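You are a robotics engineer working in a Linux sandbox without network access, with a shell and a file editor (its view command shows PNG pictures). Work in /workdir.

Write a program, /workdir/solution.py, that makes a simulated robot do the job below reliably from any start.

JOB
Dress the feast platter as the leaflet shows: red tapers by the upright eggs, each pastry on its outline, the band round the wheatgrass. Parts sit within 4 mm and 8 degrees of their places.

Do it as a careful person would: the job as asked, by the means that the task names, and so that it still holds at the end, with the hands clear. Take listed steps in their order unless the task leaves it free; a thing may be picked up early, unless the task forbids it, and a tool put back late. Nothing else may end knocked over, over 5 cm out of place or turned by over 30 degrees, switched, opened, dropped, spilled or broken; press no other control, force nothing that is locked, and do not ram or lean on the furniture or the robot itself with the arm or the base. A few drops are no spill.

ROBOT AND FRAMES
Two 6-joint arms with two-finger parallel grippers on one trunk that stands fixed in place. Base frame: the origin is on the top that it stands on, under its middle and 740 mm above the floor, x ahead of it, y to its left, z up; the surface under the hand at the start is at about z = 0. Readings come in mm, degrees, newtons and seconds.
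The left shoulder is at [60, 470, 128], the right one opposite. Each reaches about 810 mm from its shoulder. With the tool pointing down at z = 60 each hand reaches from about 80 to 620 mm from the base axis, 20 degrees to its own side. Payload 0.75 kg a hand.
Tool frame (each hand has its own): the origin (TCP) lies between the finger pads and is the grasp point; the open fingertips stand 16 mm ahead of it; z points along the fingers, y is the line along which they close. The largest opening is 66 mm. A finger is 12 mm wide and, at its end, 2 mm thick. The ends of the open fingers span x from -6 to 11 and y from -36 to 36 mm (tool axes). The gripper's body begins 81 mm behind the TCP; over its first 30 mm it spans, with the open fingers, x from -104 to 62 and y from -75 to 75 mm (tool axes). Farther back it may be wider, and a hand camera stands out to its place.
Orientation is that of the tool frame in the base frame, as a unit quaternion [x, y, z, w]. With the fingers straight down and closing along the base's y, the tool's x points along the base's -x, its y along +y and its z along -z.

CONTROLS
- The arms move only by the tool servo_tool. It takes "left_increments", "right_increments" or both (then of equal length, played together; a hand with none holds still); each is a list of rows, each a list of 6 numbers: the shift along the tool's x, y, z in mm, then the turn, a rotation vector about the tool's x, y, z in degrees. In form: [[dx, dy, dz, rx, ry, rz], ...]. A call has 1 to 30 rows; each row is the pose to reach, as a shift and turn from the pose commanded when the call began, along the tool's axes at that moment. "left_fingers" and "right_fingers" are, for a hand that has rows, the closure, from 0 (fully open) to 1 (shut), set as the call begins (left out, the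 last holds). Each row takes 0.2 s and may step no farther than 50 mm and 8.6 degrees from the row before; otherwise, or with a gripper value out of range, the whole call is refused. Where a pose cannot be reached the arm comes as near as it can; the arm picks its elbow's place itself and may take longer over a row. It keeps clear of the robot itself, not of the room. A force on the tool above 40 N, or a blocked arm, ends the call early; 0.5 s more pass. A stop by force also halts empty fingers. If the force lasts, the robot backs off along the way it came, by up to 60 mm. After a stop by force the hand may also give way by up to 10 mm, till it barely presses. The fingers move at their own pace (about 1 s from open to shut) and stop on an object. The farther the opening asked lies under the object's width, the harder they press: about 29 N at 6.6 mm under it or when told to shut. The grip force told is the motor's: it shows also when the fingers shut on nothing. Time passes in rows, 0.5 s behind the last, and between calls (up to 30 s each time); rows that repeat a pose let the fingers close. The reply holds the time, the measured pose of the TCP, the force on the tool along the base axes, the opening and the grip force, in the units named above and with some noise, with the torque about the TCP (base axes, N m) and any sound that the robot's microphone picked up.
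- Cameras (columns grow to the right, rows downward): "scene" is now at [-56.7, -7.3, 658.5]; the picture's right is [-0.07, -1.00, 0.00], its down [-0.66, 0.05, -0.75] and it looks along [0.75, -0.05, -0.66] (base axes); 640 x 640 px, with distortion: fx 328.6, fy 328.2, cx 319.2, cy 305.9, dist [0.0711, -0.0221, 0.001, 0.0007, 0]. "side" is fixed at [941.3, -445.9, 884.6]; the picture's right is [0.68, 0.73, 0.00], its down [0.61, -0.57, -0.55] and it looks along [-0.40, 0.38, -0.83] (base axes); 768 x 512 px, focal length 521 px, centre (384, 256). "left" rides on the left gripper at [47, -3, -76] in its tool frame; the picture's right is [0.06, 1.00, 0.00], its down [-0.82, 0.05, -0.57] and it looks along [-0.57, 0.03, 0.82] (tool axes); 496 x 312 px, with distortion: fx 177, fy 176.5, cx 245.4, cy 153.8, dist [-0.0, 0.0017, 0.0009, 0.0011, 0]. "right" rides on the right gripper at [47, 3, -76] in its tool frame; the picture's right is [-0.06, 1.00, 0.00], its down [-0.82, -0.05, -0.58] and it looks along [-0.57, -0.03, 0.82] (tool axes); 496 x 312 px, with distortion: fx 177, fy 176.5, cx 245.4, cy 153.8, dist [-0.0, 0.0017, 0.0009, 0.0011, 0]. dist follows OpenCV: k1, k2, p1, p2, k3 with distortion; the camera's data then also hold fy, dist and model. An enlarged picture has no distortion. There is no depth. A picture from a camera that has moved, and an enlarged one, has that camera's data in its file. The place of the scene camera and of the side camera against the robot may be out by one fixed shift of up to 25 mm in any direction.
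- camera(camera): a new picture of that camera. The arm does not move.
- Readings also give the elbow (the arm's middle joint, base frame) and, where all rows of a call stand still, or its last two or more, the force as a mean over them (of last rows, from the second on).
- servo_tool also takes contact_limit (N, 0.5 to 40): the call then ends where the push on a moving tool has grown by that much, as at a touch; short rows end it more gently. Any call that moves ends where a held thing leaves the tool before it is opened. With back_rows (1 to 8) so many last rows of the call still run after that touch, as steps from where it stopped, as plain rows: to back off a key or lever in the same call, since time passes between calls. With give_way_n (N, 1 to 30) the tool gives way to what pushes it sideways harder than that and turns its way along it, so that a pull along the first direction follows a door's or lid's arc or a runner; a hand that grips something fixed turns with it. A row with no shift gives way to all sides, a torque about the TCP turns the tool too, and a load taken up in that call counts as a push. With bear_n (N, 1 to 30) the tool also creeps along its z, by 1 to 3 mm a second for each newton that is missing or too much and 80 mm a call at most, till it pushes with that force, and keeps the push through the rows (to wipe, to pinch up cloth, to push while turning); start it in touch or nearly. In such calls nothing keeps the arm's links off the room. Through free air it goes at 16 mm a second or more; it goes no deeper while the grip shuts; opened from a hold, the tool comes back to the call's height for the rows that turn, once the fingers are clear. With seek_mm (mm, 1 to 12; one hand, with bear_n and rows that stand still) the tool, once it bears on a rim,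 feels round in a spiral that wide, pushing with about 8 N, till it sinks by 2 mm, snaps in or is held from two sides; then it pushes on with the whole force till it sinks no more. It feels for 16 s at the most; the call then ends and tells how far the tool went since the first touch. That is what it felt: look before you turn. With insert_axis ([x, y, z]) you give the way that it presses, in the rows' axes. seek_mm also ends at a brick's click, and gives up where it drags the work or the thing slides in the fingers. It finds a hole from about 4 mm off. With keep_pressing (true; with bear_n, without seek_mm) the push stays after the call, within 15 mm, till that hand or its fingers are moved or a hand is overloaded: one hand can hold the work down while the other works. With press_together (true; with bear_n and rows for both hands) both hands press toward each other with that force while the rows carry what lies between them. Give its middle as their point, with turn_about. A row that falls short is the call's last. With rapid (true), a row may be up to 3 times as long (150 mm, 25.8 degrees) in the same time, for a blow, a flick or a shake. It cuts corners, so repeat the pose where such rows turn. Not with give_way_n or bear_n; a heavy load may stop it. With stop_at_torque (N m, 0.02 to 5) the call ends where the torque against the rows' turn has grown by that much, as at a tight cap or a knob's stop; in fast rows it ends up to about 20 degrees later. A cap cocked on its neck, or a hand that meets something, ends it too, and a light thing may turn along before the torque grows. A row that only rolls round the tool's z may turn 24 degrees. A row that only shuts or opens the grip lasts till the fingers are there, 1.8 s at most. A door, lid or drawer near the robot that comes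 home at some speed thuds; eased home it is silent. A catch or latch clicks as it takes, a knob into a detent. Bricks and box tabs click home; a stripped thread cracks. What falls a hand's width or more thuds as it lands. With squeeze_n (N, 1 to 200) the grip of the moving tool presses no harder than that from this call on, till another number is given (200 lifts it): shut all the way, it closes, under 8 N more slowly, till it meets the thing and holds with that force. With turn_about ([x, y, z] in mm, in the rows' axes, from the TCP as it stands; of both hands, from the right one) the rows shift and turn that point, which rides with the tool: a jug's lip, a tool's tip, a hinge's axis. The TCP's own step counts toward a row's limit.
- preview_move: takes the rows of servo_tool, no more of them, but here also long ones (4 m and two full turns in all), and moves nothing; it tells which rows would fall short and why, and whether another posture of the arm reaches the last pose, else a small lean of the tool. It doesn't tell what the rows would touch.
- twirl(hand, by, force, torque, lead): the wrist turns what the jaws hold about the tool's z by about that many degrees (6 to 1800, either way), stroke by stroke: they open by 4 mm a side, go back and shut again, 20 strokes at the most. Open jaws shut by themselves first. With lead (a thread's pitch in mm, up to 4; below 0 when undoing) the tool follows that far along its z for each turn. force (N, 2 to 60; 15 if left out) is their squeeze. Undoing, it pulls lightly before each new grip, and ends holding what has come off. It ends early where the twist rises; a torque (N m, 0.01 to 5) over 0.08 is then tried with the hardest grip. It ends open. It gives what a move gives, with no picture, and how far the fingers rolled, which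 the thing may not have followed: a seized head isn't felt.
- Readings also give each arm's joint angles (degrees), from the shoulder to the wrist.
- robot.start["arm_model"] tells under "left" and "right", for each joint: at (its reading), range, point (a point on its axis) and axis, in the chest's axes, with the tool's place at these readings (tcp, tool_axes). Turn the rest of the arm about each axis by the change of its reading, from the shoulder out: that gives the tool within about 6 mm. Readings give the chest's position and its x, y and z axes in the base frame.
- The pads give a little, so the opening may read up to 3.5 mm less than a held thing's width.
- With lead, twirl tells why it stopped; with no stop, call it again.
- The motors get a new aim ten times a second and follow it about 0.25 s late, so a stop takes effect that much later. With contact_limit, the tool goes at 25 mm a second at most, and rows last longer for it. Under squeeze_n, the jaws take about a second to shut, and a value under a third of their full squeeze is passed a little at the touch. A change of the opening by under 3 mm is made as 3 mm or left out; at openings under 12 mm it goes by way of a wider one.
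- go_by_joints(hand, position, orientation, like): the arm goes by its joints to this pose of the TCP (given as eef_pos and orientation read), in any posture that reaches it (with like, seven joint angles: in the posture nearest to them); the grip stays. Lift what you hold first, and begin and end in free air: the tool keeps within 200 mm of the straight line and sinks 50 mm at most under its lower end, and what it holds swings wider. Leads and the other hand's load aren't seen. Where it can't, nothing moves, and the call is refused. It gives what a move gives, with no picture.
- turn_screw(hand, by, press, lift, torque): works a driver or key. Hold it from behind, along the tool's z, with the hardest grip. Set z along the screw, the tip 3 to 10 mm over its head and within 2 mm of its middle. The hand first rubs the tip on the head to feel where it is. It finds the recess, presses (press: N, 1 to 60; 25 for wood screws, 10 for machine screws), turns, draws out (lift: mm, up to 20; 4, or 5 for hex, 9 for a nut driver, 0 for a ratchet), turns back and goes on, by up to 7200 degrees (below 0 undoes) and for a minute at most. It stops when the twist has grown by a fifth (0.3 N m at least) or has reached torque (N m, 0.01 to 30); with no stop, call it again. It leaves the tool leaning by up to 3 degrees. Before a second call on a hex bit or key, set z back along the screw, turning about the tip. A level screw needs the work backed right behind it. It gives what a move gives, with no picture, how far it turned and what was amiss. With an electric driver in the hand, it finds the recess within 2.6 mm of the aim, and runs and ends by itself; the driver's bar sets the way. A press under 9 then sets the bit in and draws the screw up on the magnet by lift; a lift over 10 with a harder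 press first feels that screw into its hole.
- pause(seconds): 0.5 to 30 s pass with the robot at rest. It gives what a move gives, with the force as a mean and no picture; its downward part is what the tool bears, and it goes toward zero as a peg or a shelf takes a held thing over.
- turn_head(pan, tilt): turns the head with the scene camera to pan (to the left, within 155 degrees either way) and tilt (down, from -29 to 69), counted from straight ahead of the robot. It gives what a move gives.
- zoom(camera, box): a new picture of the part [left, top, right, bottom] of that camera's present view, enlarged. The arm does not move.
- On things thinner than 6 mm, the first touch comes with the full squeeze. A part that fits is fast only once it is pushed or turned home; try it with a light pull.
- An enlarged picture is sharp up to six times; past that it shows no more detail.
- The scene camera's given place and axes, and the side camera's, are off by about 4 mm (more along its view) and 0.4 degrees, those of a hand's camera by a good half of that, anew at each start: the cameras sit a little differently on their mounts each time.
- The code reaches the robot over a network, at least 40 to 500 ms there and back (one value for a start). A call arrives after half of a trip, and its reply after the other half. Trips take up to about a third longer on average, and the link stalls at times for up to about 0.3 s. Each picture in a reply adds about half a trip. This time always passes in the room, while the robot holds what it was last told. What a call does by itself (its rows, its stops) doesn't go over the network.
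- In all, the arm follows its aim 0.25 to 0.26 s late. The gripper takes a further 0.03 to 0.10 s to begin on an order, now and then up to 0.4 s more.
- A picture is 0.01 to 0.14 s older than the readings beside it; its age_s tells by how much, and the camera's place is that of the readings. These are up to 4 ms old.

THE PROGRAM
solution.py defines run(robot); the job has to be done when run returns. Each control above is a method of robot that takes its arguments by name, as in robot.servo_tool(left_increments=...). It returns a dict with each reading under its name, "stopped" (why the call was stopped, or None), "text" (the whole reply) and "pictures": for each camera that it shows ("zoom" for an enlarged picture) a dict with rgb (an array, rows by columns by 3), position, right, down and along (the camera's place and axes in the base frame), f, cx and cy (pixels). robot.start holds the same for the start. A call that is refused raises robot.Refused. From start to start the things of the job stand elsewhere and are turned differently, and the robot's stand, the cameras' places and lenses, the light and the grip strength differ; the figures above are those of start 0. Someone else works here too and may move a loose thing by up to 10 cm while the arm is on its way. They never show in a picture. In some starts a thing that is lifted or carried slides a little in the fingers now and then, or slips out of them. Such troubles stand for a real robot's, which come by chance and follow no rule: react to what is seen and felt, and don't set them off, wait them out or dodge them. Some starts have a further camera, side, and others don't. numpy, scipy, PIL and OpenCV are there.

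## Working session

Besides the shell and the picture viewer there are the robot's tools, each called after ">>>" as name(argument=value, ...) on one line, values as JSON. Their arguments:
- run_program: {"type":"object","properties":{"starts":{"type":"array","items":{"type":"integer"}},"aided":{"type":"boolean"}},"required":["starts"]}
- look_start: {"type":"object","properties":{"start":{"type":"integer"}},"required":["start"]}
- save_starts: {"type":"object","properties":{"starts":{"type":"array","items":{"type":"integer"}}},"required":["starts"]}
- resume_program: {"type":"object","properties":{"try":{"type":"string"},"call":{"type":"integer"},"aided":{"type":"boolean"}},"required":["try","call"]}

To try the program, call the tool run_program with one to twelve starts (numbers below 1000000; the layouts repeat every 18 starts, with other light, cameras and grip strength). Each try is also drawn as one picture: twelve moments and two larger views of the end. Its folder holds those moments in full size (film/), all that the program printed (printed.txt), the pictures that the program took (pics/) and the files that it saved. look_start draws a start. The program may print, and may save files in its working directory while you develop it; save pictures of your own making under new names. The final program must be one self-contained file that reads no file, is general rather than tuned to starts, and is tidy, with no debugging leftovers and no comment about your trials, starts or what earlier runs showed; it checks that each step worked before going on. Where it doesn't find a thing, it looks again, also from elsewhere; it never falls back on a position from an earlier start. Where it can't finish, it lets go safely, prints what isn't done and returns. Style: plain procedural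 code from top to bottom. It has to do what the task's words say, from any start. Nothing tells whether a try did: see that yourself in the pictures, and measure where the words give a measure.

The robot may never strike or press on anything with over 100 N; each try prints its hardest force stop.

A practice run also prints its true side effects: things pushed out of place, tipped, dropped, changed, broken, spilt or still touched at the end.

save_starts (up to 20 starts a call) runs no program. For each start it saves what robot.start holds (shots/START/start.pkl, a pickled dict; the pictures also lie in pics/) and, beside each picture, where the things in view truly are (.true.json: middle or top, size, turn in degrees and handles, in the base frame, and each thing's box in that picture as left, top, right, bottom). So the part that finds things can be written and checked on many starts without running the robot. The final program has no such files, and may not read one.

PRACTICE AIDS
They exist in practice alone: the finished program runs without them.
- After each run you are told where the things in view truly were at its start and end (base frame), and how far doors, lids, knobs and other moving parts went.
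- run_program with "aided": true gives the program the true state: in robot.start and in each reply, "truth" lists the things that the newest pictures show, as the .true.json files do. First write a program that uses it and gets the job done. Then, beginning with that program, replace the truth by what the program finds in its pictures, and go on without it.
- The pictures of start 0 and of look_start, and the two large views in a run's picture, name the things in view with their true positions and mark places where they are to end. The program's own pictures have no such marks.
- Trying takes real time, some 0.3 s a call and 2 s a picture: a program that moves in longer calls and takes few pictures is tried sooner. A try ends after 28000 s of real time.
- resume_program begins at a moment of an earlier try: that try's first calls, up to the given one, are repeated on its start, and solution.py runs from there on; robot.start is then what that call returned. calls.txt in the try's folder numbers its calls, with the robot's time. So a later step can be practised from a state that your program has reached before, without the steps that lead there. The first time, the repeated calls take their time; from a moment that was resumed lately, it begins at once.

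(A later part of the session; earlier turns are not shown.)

```bash
cd /workdir && ls && wc -l src/*.py
```

```text
__pycache__
build.sh
dev
log.txt
mont.py
pics
runs
shots
solution.py
src
src_016
src_017
src_018
src_019
src_021b
src_022
src_023
src_025
src_026
start0
   297 src/p1_base.py
   203 src/p2_see.py
   255 src/p3a_models.py
   209 src/p3b_fit.py
   391 src/p3c_world.py
   118 src/p3d_hunt.py
   153 src/p4_move.py
    83 src/p5_calib.py
   278 src/p6_plan.py
   419 src/p7_act.py
  2406 total
```

```bash
cd /workdir && cat src/p1_base.py src/p2_see.py
```

```text
"""Dress the feast platter: wheatgrass, band, tapers, eggs, pakhlava, shekerbura.

Neither arm reaches the far side of the platter, so both hands turn it by its rim
between placements and turn it back at the end. Units are mm and degrees.
"""
import itertools

import cv2
import numpy as np
from numpy.lib.stride_tricks import sliding_window_view
from scipy.spatial import ConvexHull
from scipy.spatial.transform import Rotation

inv, norm = np.linalg.inv, np.linalg.norm
HANDS = ("left", "right")
ARM = {}
LENS = {}
WORLD = {}


class Trouble(Exception):
    """A step did not work."""


# ---------------------------------------------------------------- geometry

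def frame(position=(0, 0, 0), rotation=np.eye(3)):
    position, rotation = np.asarray(position, float), np.asarray(rotation, float)
    pose = np.zeros(np.broadcast_shapes(position.shape[:-1], rotation.shape[:-2]) + (4, 4))
    pose[..., :3, :3], pose[..., :3, 3], pose[..., 3, 3] = rotation, position, 1
    return pose


def turn(axis, angle):
    angle = np.radians(angle)
    k = "xyz".index(axis)
    i, j = (k + 1) % 3, (k + 2) % 3
    pose = np.zeros(np.shape(angle) + (4, 4))
    pose[..., k, k] = pose[..., 3, 3] = 1
    pose[..., i, i] = pose[..., j, j] = np.cos(angle)
    pose[..., j, i], pose[..., i, j] = np.sin(angle), -np.sin(angle)
    return pose


def shift(x=0.0, y=0.0, z=0.0):
    return frame(np.stack(np.broadcast_arrays(x, y, z), -1))


def to_row(pose):
    return np.r_[pose[:3, 3], Rotation.from_matrix(pose[:3, :3]).as_rotvec(degrees=True)]


def from_row(row):
    return frame(row[:3], Rotation.from_rotvec(row[3:], degrees=True).as_matrix())


def apply(pose, points):
    return np.asarray(points, float) @ pose[:3, :3].T + pose[:3, 3]


def unit(vectors):
    return vectors / np.maximum(norm(vectors, axis=-1, keepdims=True), 1e-9)


def wrap(angle, period=360):
    return (angle + period / 2) % period - period / 2


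def heading(vector):
    return np.degrees(np.arctan2(vector[..., 1], vector[..., 0]))


def angle_between(a, b):
    return np.degrees(np.arccos(np.clip(np.sum(unit(np.asarray(a)) * unit(np.asarray(b)), -1), -1, 1)))


def circle(radius, height, count):
    angles = np.arange(count) * 2 * np.pi / count
    return np.c_[radius * np.cos(angles), radius * np.sin(angles), np.full(count, float(height))]


def faces(corners):
    return np.unique(ConvexHull(corners).equations.round(3), axis=0)


def jacobian(function, count, step=1e-3):
    value = function(np.zeros(count))
    return value, np.array([(function(step * e) - value) / step for e in np.eye(count)]).T


def pointing_down(position, yaw=0.0, lean=0.0, azimuth=0.0):
    """Tool pose whose fingers point down, tipped by lean towards the azimuth."""
    return (frame(position) @ turn("z", azimuth) @ turn("y", -np.asarray(lean))
            @ turn("z", np.subtract(yaw, azimuth)) @ turn("y", 180))


# ---------------------------------------------------------------- the arms' kinematics

SIDE = {"left": -1.0, "right": 1.0}
SHOULDER = {"left": np.array([60.0, 470, 128]), "right": np.array([60.0, -470, 128])}
UPPER_ARM, FOREARM, HAND_LENGTH = np.hypot(60, 300), 300.0, 199.7
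ELBOW_SET = np.degrees(np.arctan2(60, 300))
JOINT_LOW = np.array([-120, -60, 26, -125, 12, -168])
JOINT_HIGH = np.array([120, 67, 150, 125, 122, 168])


def links(hand, q):
    """Frames of the six joints and of the tool, as the robot reckons them."""
    side, q = SIDE[hand], np.asarray(q)
    steps = (frame(SHOULDER[hand]) @ turn("z", side * q[..., 0]), turn("y", q[..., 1]),
             shift(60, 0, 300) @ turn("y", q[..., 2]), turn("z", side * q[..., 3]),
             shift(z=FOREARM) @ turn("y", q[..., 4]), turn("z", side * q[..., 5]), shift(z=HAND_LENGTH))
    return list(itertools.accumulate(steps, np.matmul))


def link_angles(hand, pose):
    """The inverse of links; out of reach the elbow comes out straight."""
    side = SIDE[hand]
    wrist = pose[..., :3, 3] - HAND_LENGTH * pose[..., :3, 2] - SHOULDER[hand]
    azimuth, span = heading(wrist), np.minimum(norm(wrist, axis=-1), UPPER_ARM + FOREARM - 1e-6)
    bend = np.degrees(np.arccos((span ** 2 - UPPER_ARM ** 2 - FOREARM ** 2) / (2 * UPPER_ARM * FOREARM)))
    inner = np.degrees(np.arccos((span ** 2 + UPPER_ARM ** 2 - FOREARM ** 2) / (2 * UPPER_ARM * span)))
    upper = angle_between(wrist, [0, 0, 1]) - inner
    rest = turn("y", -upper - bend) @ turn("z", -azimuth) @ pose
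    return np.stack([side * azimuth, upper - ELBOW_SET, bend + ELBOW_SET, side * heading(rest[..., :, 2]),
                     np.degrees(np.arccos(np.clip(rest[..., 2, 2], -1, 1))),
                     side * np.degrees(np.arctan2(rest[..., 2, 1], -rest[..., 2, 0]))], -1)


def tool_at(hand, q):
    """Where the tool truly is at these joint readings."""
    return ARM[hand]["base"] @ links(hand, q + ARM[hand]["offsets"])[-1]


def joints_for(hand, pose):
    return link_angles(hand, inv(ARM[hand]["base"]) @ pose) - ARM[hand]["offsets"]


def joint_margin(hand, q):
    """How many degrees the posture is inside the range that is worked in."""
    straight = q[..., 2] + ARM[hand]["offsets"][2] - JOINT_LOW[2] + 3
    return np.minimum(np.minimum(q - JOINT_LOW, JOINT_HIGH - q).min(-1), straight)


def allowed(q):
    """The nearest posture that keeps off the joints' stops."""
    return np.clip(q, JOINT_LOW - [20, 20, 12, 20, 7, 4], JOINT_HIGH + [20, 2, 20, 20, 2.5, 4])


def tool(hand):
    return tool_at(hand, ARM[hand]["q"])


# ---------------------------------------------------------------- moving soft joints

FRICTION = np.array([0.15, 0.78, 0.43, 0.2, 0.17, 0.14])
SAG = np.array([0, 1.15, 0.3, 0.55, 0.22, 0])


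def reading_pose(reply, hand):
    return frame(reply[hand + "_eef_pos"], Rotation.from_quat(reply[hand + "_orientation"]).as_matrix())


def note(reply):
    for hand in HANDS:
        ARM[hand].update(q=link_angles(hand, reading_pose(reply, hand)), gap=reply[hand + "_finger_gap"],
                         angles=np.delete(reply[hand + "_joint angles"], 2))
    return reply


def lag_terms(hand, q, way):
    """Per joint: a constant, its share of the weight and its direction of travel."""
    parts = links(hand, q)
    weights = {1: ((20, 0, 206), 0.8), 2: ((0, 0, 170), 0.8), 5: ((-15, 0, 55), 0.85)}
    load = np.zeros(6)
    for joint, axis in ((1, parts[1][:3, 1]), (2, parts[2][:3, 1]), (3, SIDE[hand] * parts[3][:3, 2]),
                        (4, parts[4][:3, 1])):
        for link, (centre, mass) in weights.items():
            if link >= joint:
                lever = apply(parts[link], centre) - parts[joint][:3, 3]
                load[joint] += np.cross(lever, [0, 0, -mass]) @ axis
    return np.c_[np.ones(6), load / [1, 850, 400, 50, 50, 1], way]


def learn_lag(hand, aim, way):
    """Update the model of how far each joint comes to rest from its command."""
    arm = ARM[hand]
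    terms = lag_terms(hand, arm["q"], way)
    for j in np.nonzero(way)[0]:
        surprise = aim[j] - arm["q"][j] - terms[j] @ arm["lag"][j]
        spread = arm["lag_spread"][j] + np.diag([0.015, 0.005, 0.005]) ** 2
        gain = spread @ terms[j] / (terms[j] @ spread @ terms[j] + (0.1 + 0.3 * FRICTION[j]) ** 2)
        arm["lag"][j] += gain * np.clip(surprise, -1, 1)
        arm["lag_spread"][j] = spread - np.outer(gain, terms[j] @ spread)


def anchor(robot, hand):
    """Tell the arm a pose outright, so that later increments count from a known command."""
    arm = ARM[hand]
    arm["sent"] = links(hand, arm["q"] + np.sum(lag_terms(hand, arm["q"], np.zeros(6)) * arm["lag"], 1))[-1]
    note(robot.go_by_joints(hand=hand, position=arm["sent"][:3, 3].tolist(),
                            orientation=Rotation.from_matrix(arm["sent"][:3, :3]).as_quat().tolist(),
                            like=np.insert(arm["angles"], 2, 0).tolist()))


def commands(hand, path):
    """Poses to command so that the joints follow the path in spite of sag and friction."""
    arm = ARM[hand]
    rest, way, poses = arm["q"].copy(), np.zeros(6), []
    for q in path:
        moving = np.abs(q - rest) > 0.04
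        way, rest = np.where(moving, np.sign(q - rest), way), np.where(moving, q, rest)
        aim = q + np.sum(lag_terms(hand, q, way) * arm["lag"], 1)
        poses.append(links(hand, allowed(aim))[-1])
    travelled = np.abs(path[-1] - [arm["q"], *path][max(0, len(path) - 4)]) > 0.5
    return poses, aim, way * travelled


def send(robot, poses, **options):
    """Command a list of poses for each hand, together; returns why it stopped, if it did."""
    rows = {hand: [ARM[hand]["sent"]] for hand in poses}
    for k in range(max(map(len, poses.values())) + 1):
        steps = {hand: to_row(inv(rows[hand][-1]) @ poses[hand][min(k, len(poses[hand]) - 1)]) for hand in poses}
        pieces = 1 + int(max(max(norm(step[:3]) / 48, norm(step[3:]) / 8.4) for step in steps.values()))
        for hand in poses:
            rows[hand] += [rows[hand][-1] @ from_row(steps[hand] * (n + 1) / pieces) for n in range(pieces)]
    for first in range(1, len(rows[hand]), 30):
        batch = {hand: rows[hand][first:first + 30] for hand in poses}
        reply = note(robot.servo_tool(**options, **{
            hand + "_increments": [to_row(inv(ARM[hand]["sent"]) @ pose).tolist() for pose in batch[hand]]
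            for hand in poses}))
        for hand in poses:
            ARM[hand]["sent"] = reading_pose(reply, hand) if reply["stopped"] else batch[hand][-1]
        if reply["stopped"]:
            return reply["stopped"]
        for hand in poses:
            if np.abs(link_angles(hand, ARM[hand]["sent"]) - ARM[hand]["q"])[:3].max() > 7:
                anchor(robot, hand)
                return "the arm fell short"
    return None


def drive(robot, paths, free=True, **options):
    """Follow a list of joint postures with each hand; returns why it stopped, if it did."""
    plans = {hand: commands(hand, path) for hand, path in paths.items()}
    stopped = send(robot, {hand: plans[hand][0] for hand in paths}, **options)
    if free and not stopped:
        for hand in paths:
            learn_lag(hand, *plans[hand][1:])
    return stopped


def line(hand, start, end, pace, spin=5.0):
    """Joint postures along a straight move, at most pace mm and spin degrees a row."""
    step = to_row(inv(start) @ end)
    count = 1 + int(max(norm(step[:3]) / pace, norm(step[3:]) / spin))
    return [allowed(joints_for(hand, start @ from_row(step * (k + 1) / count))) for k in range(count)]


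def settle(robot, hand, pose, point=(0, 0, 0), sideways=0.8, upright=1.3, tries=5):
    """Trim the tool till a point on it is where the pose puts it; returns the error that is left.

    Small errors are taken up by elbow and wrist, which stick less than the shoulder.
    """
    arm = ARM[hand]
    for count in range(tries + 1):
        def misfit(change):
            now = tool_at(hand, arm["q"] + change)
            return np.r_[apply(now, point) - apply(pose, point), to_row(inv(pose) @ now)[3:] * [0.3, 0.3, 1]]
        error, slope = jacobian(misfit, 6)
        blocked = count > 2 and norm(error[:3]) > 9
        there = norm(error[:2]) < sideways and abs(error[2]) < upright and norm(error[3:]) < 1
        if count == tries or blocked or there:
            return error[:3]
        used = np.arange(6) >= (0 if norm(error[:3]) > 5 or norm(error[3:5]) > 0.6 else 2)
        change = np.zeros(6)
        change[used] = -np.linalg.lstsq(slope[:, used], error, rcond=None)[0]
        way = np.sign(change) * (np.abs(change) > 0.05)
        middle = np.sum(lag_terms(hand, arm["q"], np.zeros(6)) * arm["lag"], 1)
        pull = link_angles(hand, arm["sent"]) - arm["q"] - middle
        friction = np.maximum(arm["lag"][:, 2], FRICTION)
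        pull = np.where(way == 0, 0.5 * pull, way * np.clip(way * pull, 0.5 * friction, 1.6 * friction))
        stopped = send(robot, {hand: [links(hand, allowed(arm["q"] + middle + pull + 0.8 * change))[-1]]})
        if stopped:
            raise Trouble(f"the {hand} hand was stopped: {stopped}")


def closure(gap):
    return float(np.clip(1 - gap / 66, 0, 1))


def fingers(robot, gaps, squeeze=None, rows=5):
    """Set the opening of one or both hands while the arms stand still."""
    options = {} if squeeze is None else {"squeeze_n": squeeze}
    for hand, gap in gaps.items():
        options.update({hand + "_increments": [[0.0] * 6] * rows, hand + "_fingers": closure(gap)})
    return note(robot.servo_tool(**options))["stopped"]


# ---------------------------------------------------------------- pictures

def given_pose(picture):
    axes = np.array([picture["right"], picture["down"], picture["along"]], float).T
    return frame(picture["position"], Rotation.from_matrix(axes).as_matrix())


def camera_pose(camera):
    return WORLD["scene"] if camera == "scene" else tool(camera) @ ARM[camera]["mount"]


def project(view, points):
    local = apply(inv(view["pose"]), points)
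    return local[..., :2] / np.maximum(local[..., 2:], 1) * view["f"] + view["centre"]


def rays(view, pixels):
    local = (np.asarray(pixels, float) - view["centre"]) / view["f"]
    return unit(np.concatenate([local, np.ones(local.shape[:-1] + (1,))], -1) @ view["pose"][:3, :3].T)


def at_height(view, pixels, height):
    """The points at that height which the pixels show."""
    ray, eye = rays(view, pixels), view["pose"][:3, 3]
    return eye + ray * (height - eye[2]) / np.minimum(ray[..., 2:], -1e-3)


def sample(image, pixels):
    """Interpolated values at the pixels, not-a-number outside the picture."""
    flat = pixels.reshape(-1, 2).astype(np.float32) - 0.5
    grid = np.pad(flat, ((0, 1000 - len(flat) % 1000), (0, 0))).reshape(-1, 1000, 2)
    values = cv2.remap(image, grid[..., 0], grid[..., 1], cv2.INTER_LINEAR, borderValue=(np.nan,) * 4)
    return values.reshape((-1,) + image.shape[2:])[:len(flat)].reshape(pixels.shape[:-1] + image.shape[2:])


def look(robot, camera, points=None):
    """An enlarged picture that takes in the given points, or the whole view."""
    lens = LENS[camera]
    size = np.array(lens["rgb"].shape[1::-1], float)
    middle, share = size / 2, 1.0
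    if points is not None:
        local = apply(inv(camera_pose(camera)), points)
        flat = np.clip(local[:, :2] / np.maximum(local[:, 2:], 10), -1.6, 1.6)
        k1, k2 = np.asarray(lens.get("dist", (0, 0)))[:2]
        square = np.sum(flat ** 2, 1, keepdims=True)
        pixels = np.clip(flat * (1 + k1 * square + k2 * square ** 2) * lens["f"] + [lens["cx"], lens["cy"]], 0, size)
        share = np.clip(np.max(np.ptp(pixels, axis=0) / size), 1 / 6, 1)
        middle = np.clip((pixels.min(0) + pixels.max(0)) / 2, share * size / 2, size - share * size / 2)
    window = np.r_[middle - share * size / 2, middle + share * size / 2].round().astype(int).tolist()
    return as_view(camera, robot.zoom(camera=camera, box=window)["pictures"]["zoom"])


def as_view(camera, picture):
    view = dict(camera=camera, image=picture["rgb"].astype(np.float32) * LENS[camera]["gain"], f=picture["f"],
                centre=np.array([picture["cx"], picture["cy"]]), pose=WORLD["scene"], arms=arm_bodies(camera))
    if camera != "scene":
        view["q"] = link_angles(camera, given_pose(picture) @ inv(ARM[camera]["given_mount"]))
        view["tool"] = tool_at(camera, view["q"])
        view["pose"] = view["tool"] @ ARM[camera]["mount"]
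    return view


def around(centre, radius, low=0.0, high=0.0):
    """Points that span an upright cylinder, to aim a picture at."""
    return np.vstack([circle(radius, low, 12), circle(radius, high, 12)]) + [centre[0], centre[1], 0]


def top_view(view, centre, half, height, scale):
    """The picture laid flat at a height: columns run along x, rows along y."""
    ticks = np.arange(-half, half + scale / 2, scale)
    x, y = np.meshgrid(centre[0] + ticks, centre[1] + ticks)
    return sample(view["image"], project(view, np.stack([x, y, np.full(x.shape, height)], -1)))


def edge_points(corners, spacing):
    """Points along a closed anticlockwise outline, and its outward normals there."""
    points, normals = [], []
    for a, b in zip(corners, np.roll(corners, -1, 0)):
        count = max(1, int(norm(b - a) / spacing))
        points += [a + (b - a) * (k + 0.5) / count for k in range(count)]
        normals += [unit(np.r_[b[1] - a[1], a[0] - b[0], np.zeros(len(a) - 2)])] * count
    return np.array(points), np.array(normals)


def peak_offset(score, offsets):
    """Where each row of scores peaks, between the samples, and how high."""
    k = np.argmax(score[:, 1:-1], 1) + 1
    before, top, after = (score[np.arange(len(k)), k + n] for n in (-1, 0, 1))
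    nudge = np.clip(0.5 * (before - after) / np.minimum(before - 2 * top + after, -1e-6), -1, 1)
    return offsets[k] + nudge * (offsets[1] - offsets[0]), top, k


# ---------------------------------------------------------------- the platter

FLOOR = 5.0
DIAMOND_MARK = np.array([[86.2, 0, 0], [122, -21.8, 0], [157.8, 0, 0], [122, 21.8, 0]])
MOON_MARK = np.array([[105.6 + 39 * np.cos(a), 37.3 * np.sin(a), 0] for a in np.radians(np.arange(-90, 91, 7.5))])
MARKS = ([apply(turn("z", a), DIAMOND_MARK) for a in range(30, 360, 60)]
         + [apply(turn("z", a), MOON_MARK) for a in range(0, 360, 120)])
MARK_POINTS, MARK_NORMALS = (np.vstack(part) for part in zip(*[edge_points(mark, 2.5) for mark in MARKS]))


def warmth(colours):
    """Nought on white and grey, high on copper."""
    return (colours[..., 0] - colours[..., 2]) / (colours[..., 0] + colours[..., 2] + 10)


def mark_edges(view, platter, reach):
    """Find the white outlines' edges near where they are expected."""
    points, normals = apply(platter, MARK_POINTS), MARK_NORMALS @ platter[:3, :3].T
    pixels = project(view, points)
    along = unit(project(view, points + np.cross([0, 0, 0.5], normals)) - pixels)
    across = along[:, ::-1] * [1, -1]
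    across *= np.sign(np.sum(across * (project(view, points + 0.5 * normals) - pixels), 1))[:, None]
    offsets = np.arange(-reach - 3, reach + 3.01, 0.5)
    colours = np.nan_to_num(sample(view["image"], pixels[:, None] + across[:, None] * offsets[:, None]))
    warm, lit = warmth(colours), colours[..., 0] > 45
    step = warm[:, 12:] - warm[:, :-12]
    fitting = (warm[:, :-12] < 0.2) & (step > 0.09) & lit[:, :-12] & lit[:, 12:]
    drop = colours[:, 5:-7, 2] - colours[:, 7:-5, 2]
    found, strength, k = peak_offset(drop * cv2.dilate(np.uint8(fitting), np.ones((1, 3))), offsets[6:-6])
    good = (strength > 12) & fitting[np.arange(len(k)), k]
    glare = colours[np.arange(len(k)), k + 12, 2] / (colours[np.arange(len(k)), k, 2] + 1)
    return good, pixels + across * found[:, None], across, np.clip(glare, 0, 1.2)


def fit_marks(view, platter, spread, reaches):
    """Adjust the platter's pose to one picture; returns it, its information and the edges that agree."""
    start, bias = platter, np.zeros(3)
    prior = np.diag(1 / np.r_[spread, 0.3, 0.3, 1.0] ** 2)
    for reach in reaches:
        good, found, across, glare = mark_edges(view, platter, reach)
        if good.sum() < 12:
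            return start, prior[:6, :6], 0
        for _ in range(3):
            def misfit(change):
                wider, blur, shine = bias + change[6:]
                pixels = project(view, apply(platter @ from_row(change[:6]), MARK_POINTS + wider * MARK_NORMALS))
                return (np.sum((pixels - found) * across, 1) + blur + shine * glare)[good]
            error, slope = jacobian(misfit, 9)
            weight = 1 / (0.3 * (1 + (4 * error / reach) ** 2)) ** 2
            information = slope.T @ (slope * weight[:, None]) + prior
            gone = np.r_[to_row(inv(start) @ platter), bias]
            change = -np.linalg.solve(information, slope.T @ (weight * error) + prior @ gone)
            platter, bias = platter @ from_row(change[:6]), bias + change[6:]
    return platter, inv(inv(information)[:6, :6]), int(np.sum(np.abs(error) < 0.8))


def search_platter(view, centre, half, yaws):
    """The platter's rough pose, by matching its pattern over a wide area."""
    image = np.nan_to_num(top_view(view, centre, half + 180, FLOOR, 3))
    lit, warm = np.float32(image[..., 0] > 45), np.clip(warmth(image), 0.03, 0.55)
    weight = cv2.GaussianBlur(lit, (0, 0), 9) + 1e-3
    flat = lit * (cv2.GaussianBlur(warm * lit, (0, 0), 9) / weight - warm)
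    flat /= np.sqrt(cv2.GaussianBlur(flat ** 2, (0, 0), 9) / weight) + 0.05
    best = (-np.inf, None)
    for yaw in yaws:
        pattern = np.zeros((121, 121), np.float32)
        cv2.circle(pattern, (60, 60), 59, 0.4, -1)
        cv2.circle(pattern, (60, 60), 55, -0.4, -1)
        for mark in MARKS:
            cv2.fillPoly(pattern, [np.int32((apply(turn("z", yaw), mark)[:, :2] / 3 + 60) * 16)], 1.0, shift=4)
        _, score, _, at = cv2.minMaxLoc(cv2.matchTemplate(flat, pattern, cv2.TM_CCORR))
        if score > best[0]:
            best = (score, shift(*(np.asarray(centre[:2]) - half + 3 * np.array(at)), FLOOR) @ turn("z", yaw))
    return best[1]


def best_fit(view, guesses):
    return max((fit_marks(view, guess, [20, 20, 20, 5, 5, 5], (16, 12, 8, 6, 4, 3, 2)) for guess in guesses),
               key=lambda fit: fit[2])


def balance(view, guesses):
    """Set the colour gains of this picture and of its camera so that the outlines come out an even white."""
    casts = np.float32([[1, 1, 1], [0.9, 1, 1.25], [0.85, 1.05, 1.5], [1.1, 1, 0.85]])
    (platter, _, count), cast = max(((best_fit(dict(view, image=view["image"] * cast), guesses), cast)
                                     for cast in casts), key=lambda trial: trial[0][2])
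    if count >= 120:
        colours = sample(view["image"], project(view, apply(platter, MARK_POINTS - 5 * MARK_NORMALS)))
        gain = np.float32(200 / np.median(colours[(warmth(colours * cast) < 0.25) & (colours[:, 0] > 60)], 0))
        view["image"], LENS[view["camera"]]["gain"] = view["image"] * gain, LENS[view["camera"]]["gain"] * gain


def level_world(robot):
    """Find the platter and correct the scene camera's pose so that the platter lies level on the table."""
    centre = np.array([510.0, 0])
    for half in (180, 300):
        view = look(robot, "scene", around(centre, half + 150))
        platter = search_platter(view, centre, half, range(-60, 60, 3))
        view = look(robot, "scene", around(platter[:3, 3], 185))
        balance(view, [platter])
        platter, _, count = fit_marks(view, platter, [10, 10, 20, 1, 1, 3], (16, 10, 6, 3))
        if count > 150:
            break
    else:
        raise Trouble("the platter was not found")
    view = look(robot, "scene", around(platter[:3, 3], 170))
    platter = fit_marks(view, platter, [10, 10, 20, 1, 1, 3], (4, 2, 2))[0]
    level = shift(*platter[:2, 3], FLOOR) @ turn("z", heading(platter[:3, 0]))
    WORLD.update(scene=level @ inv(platter) @ WORLD["scene"], platter=level)
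```

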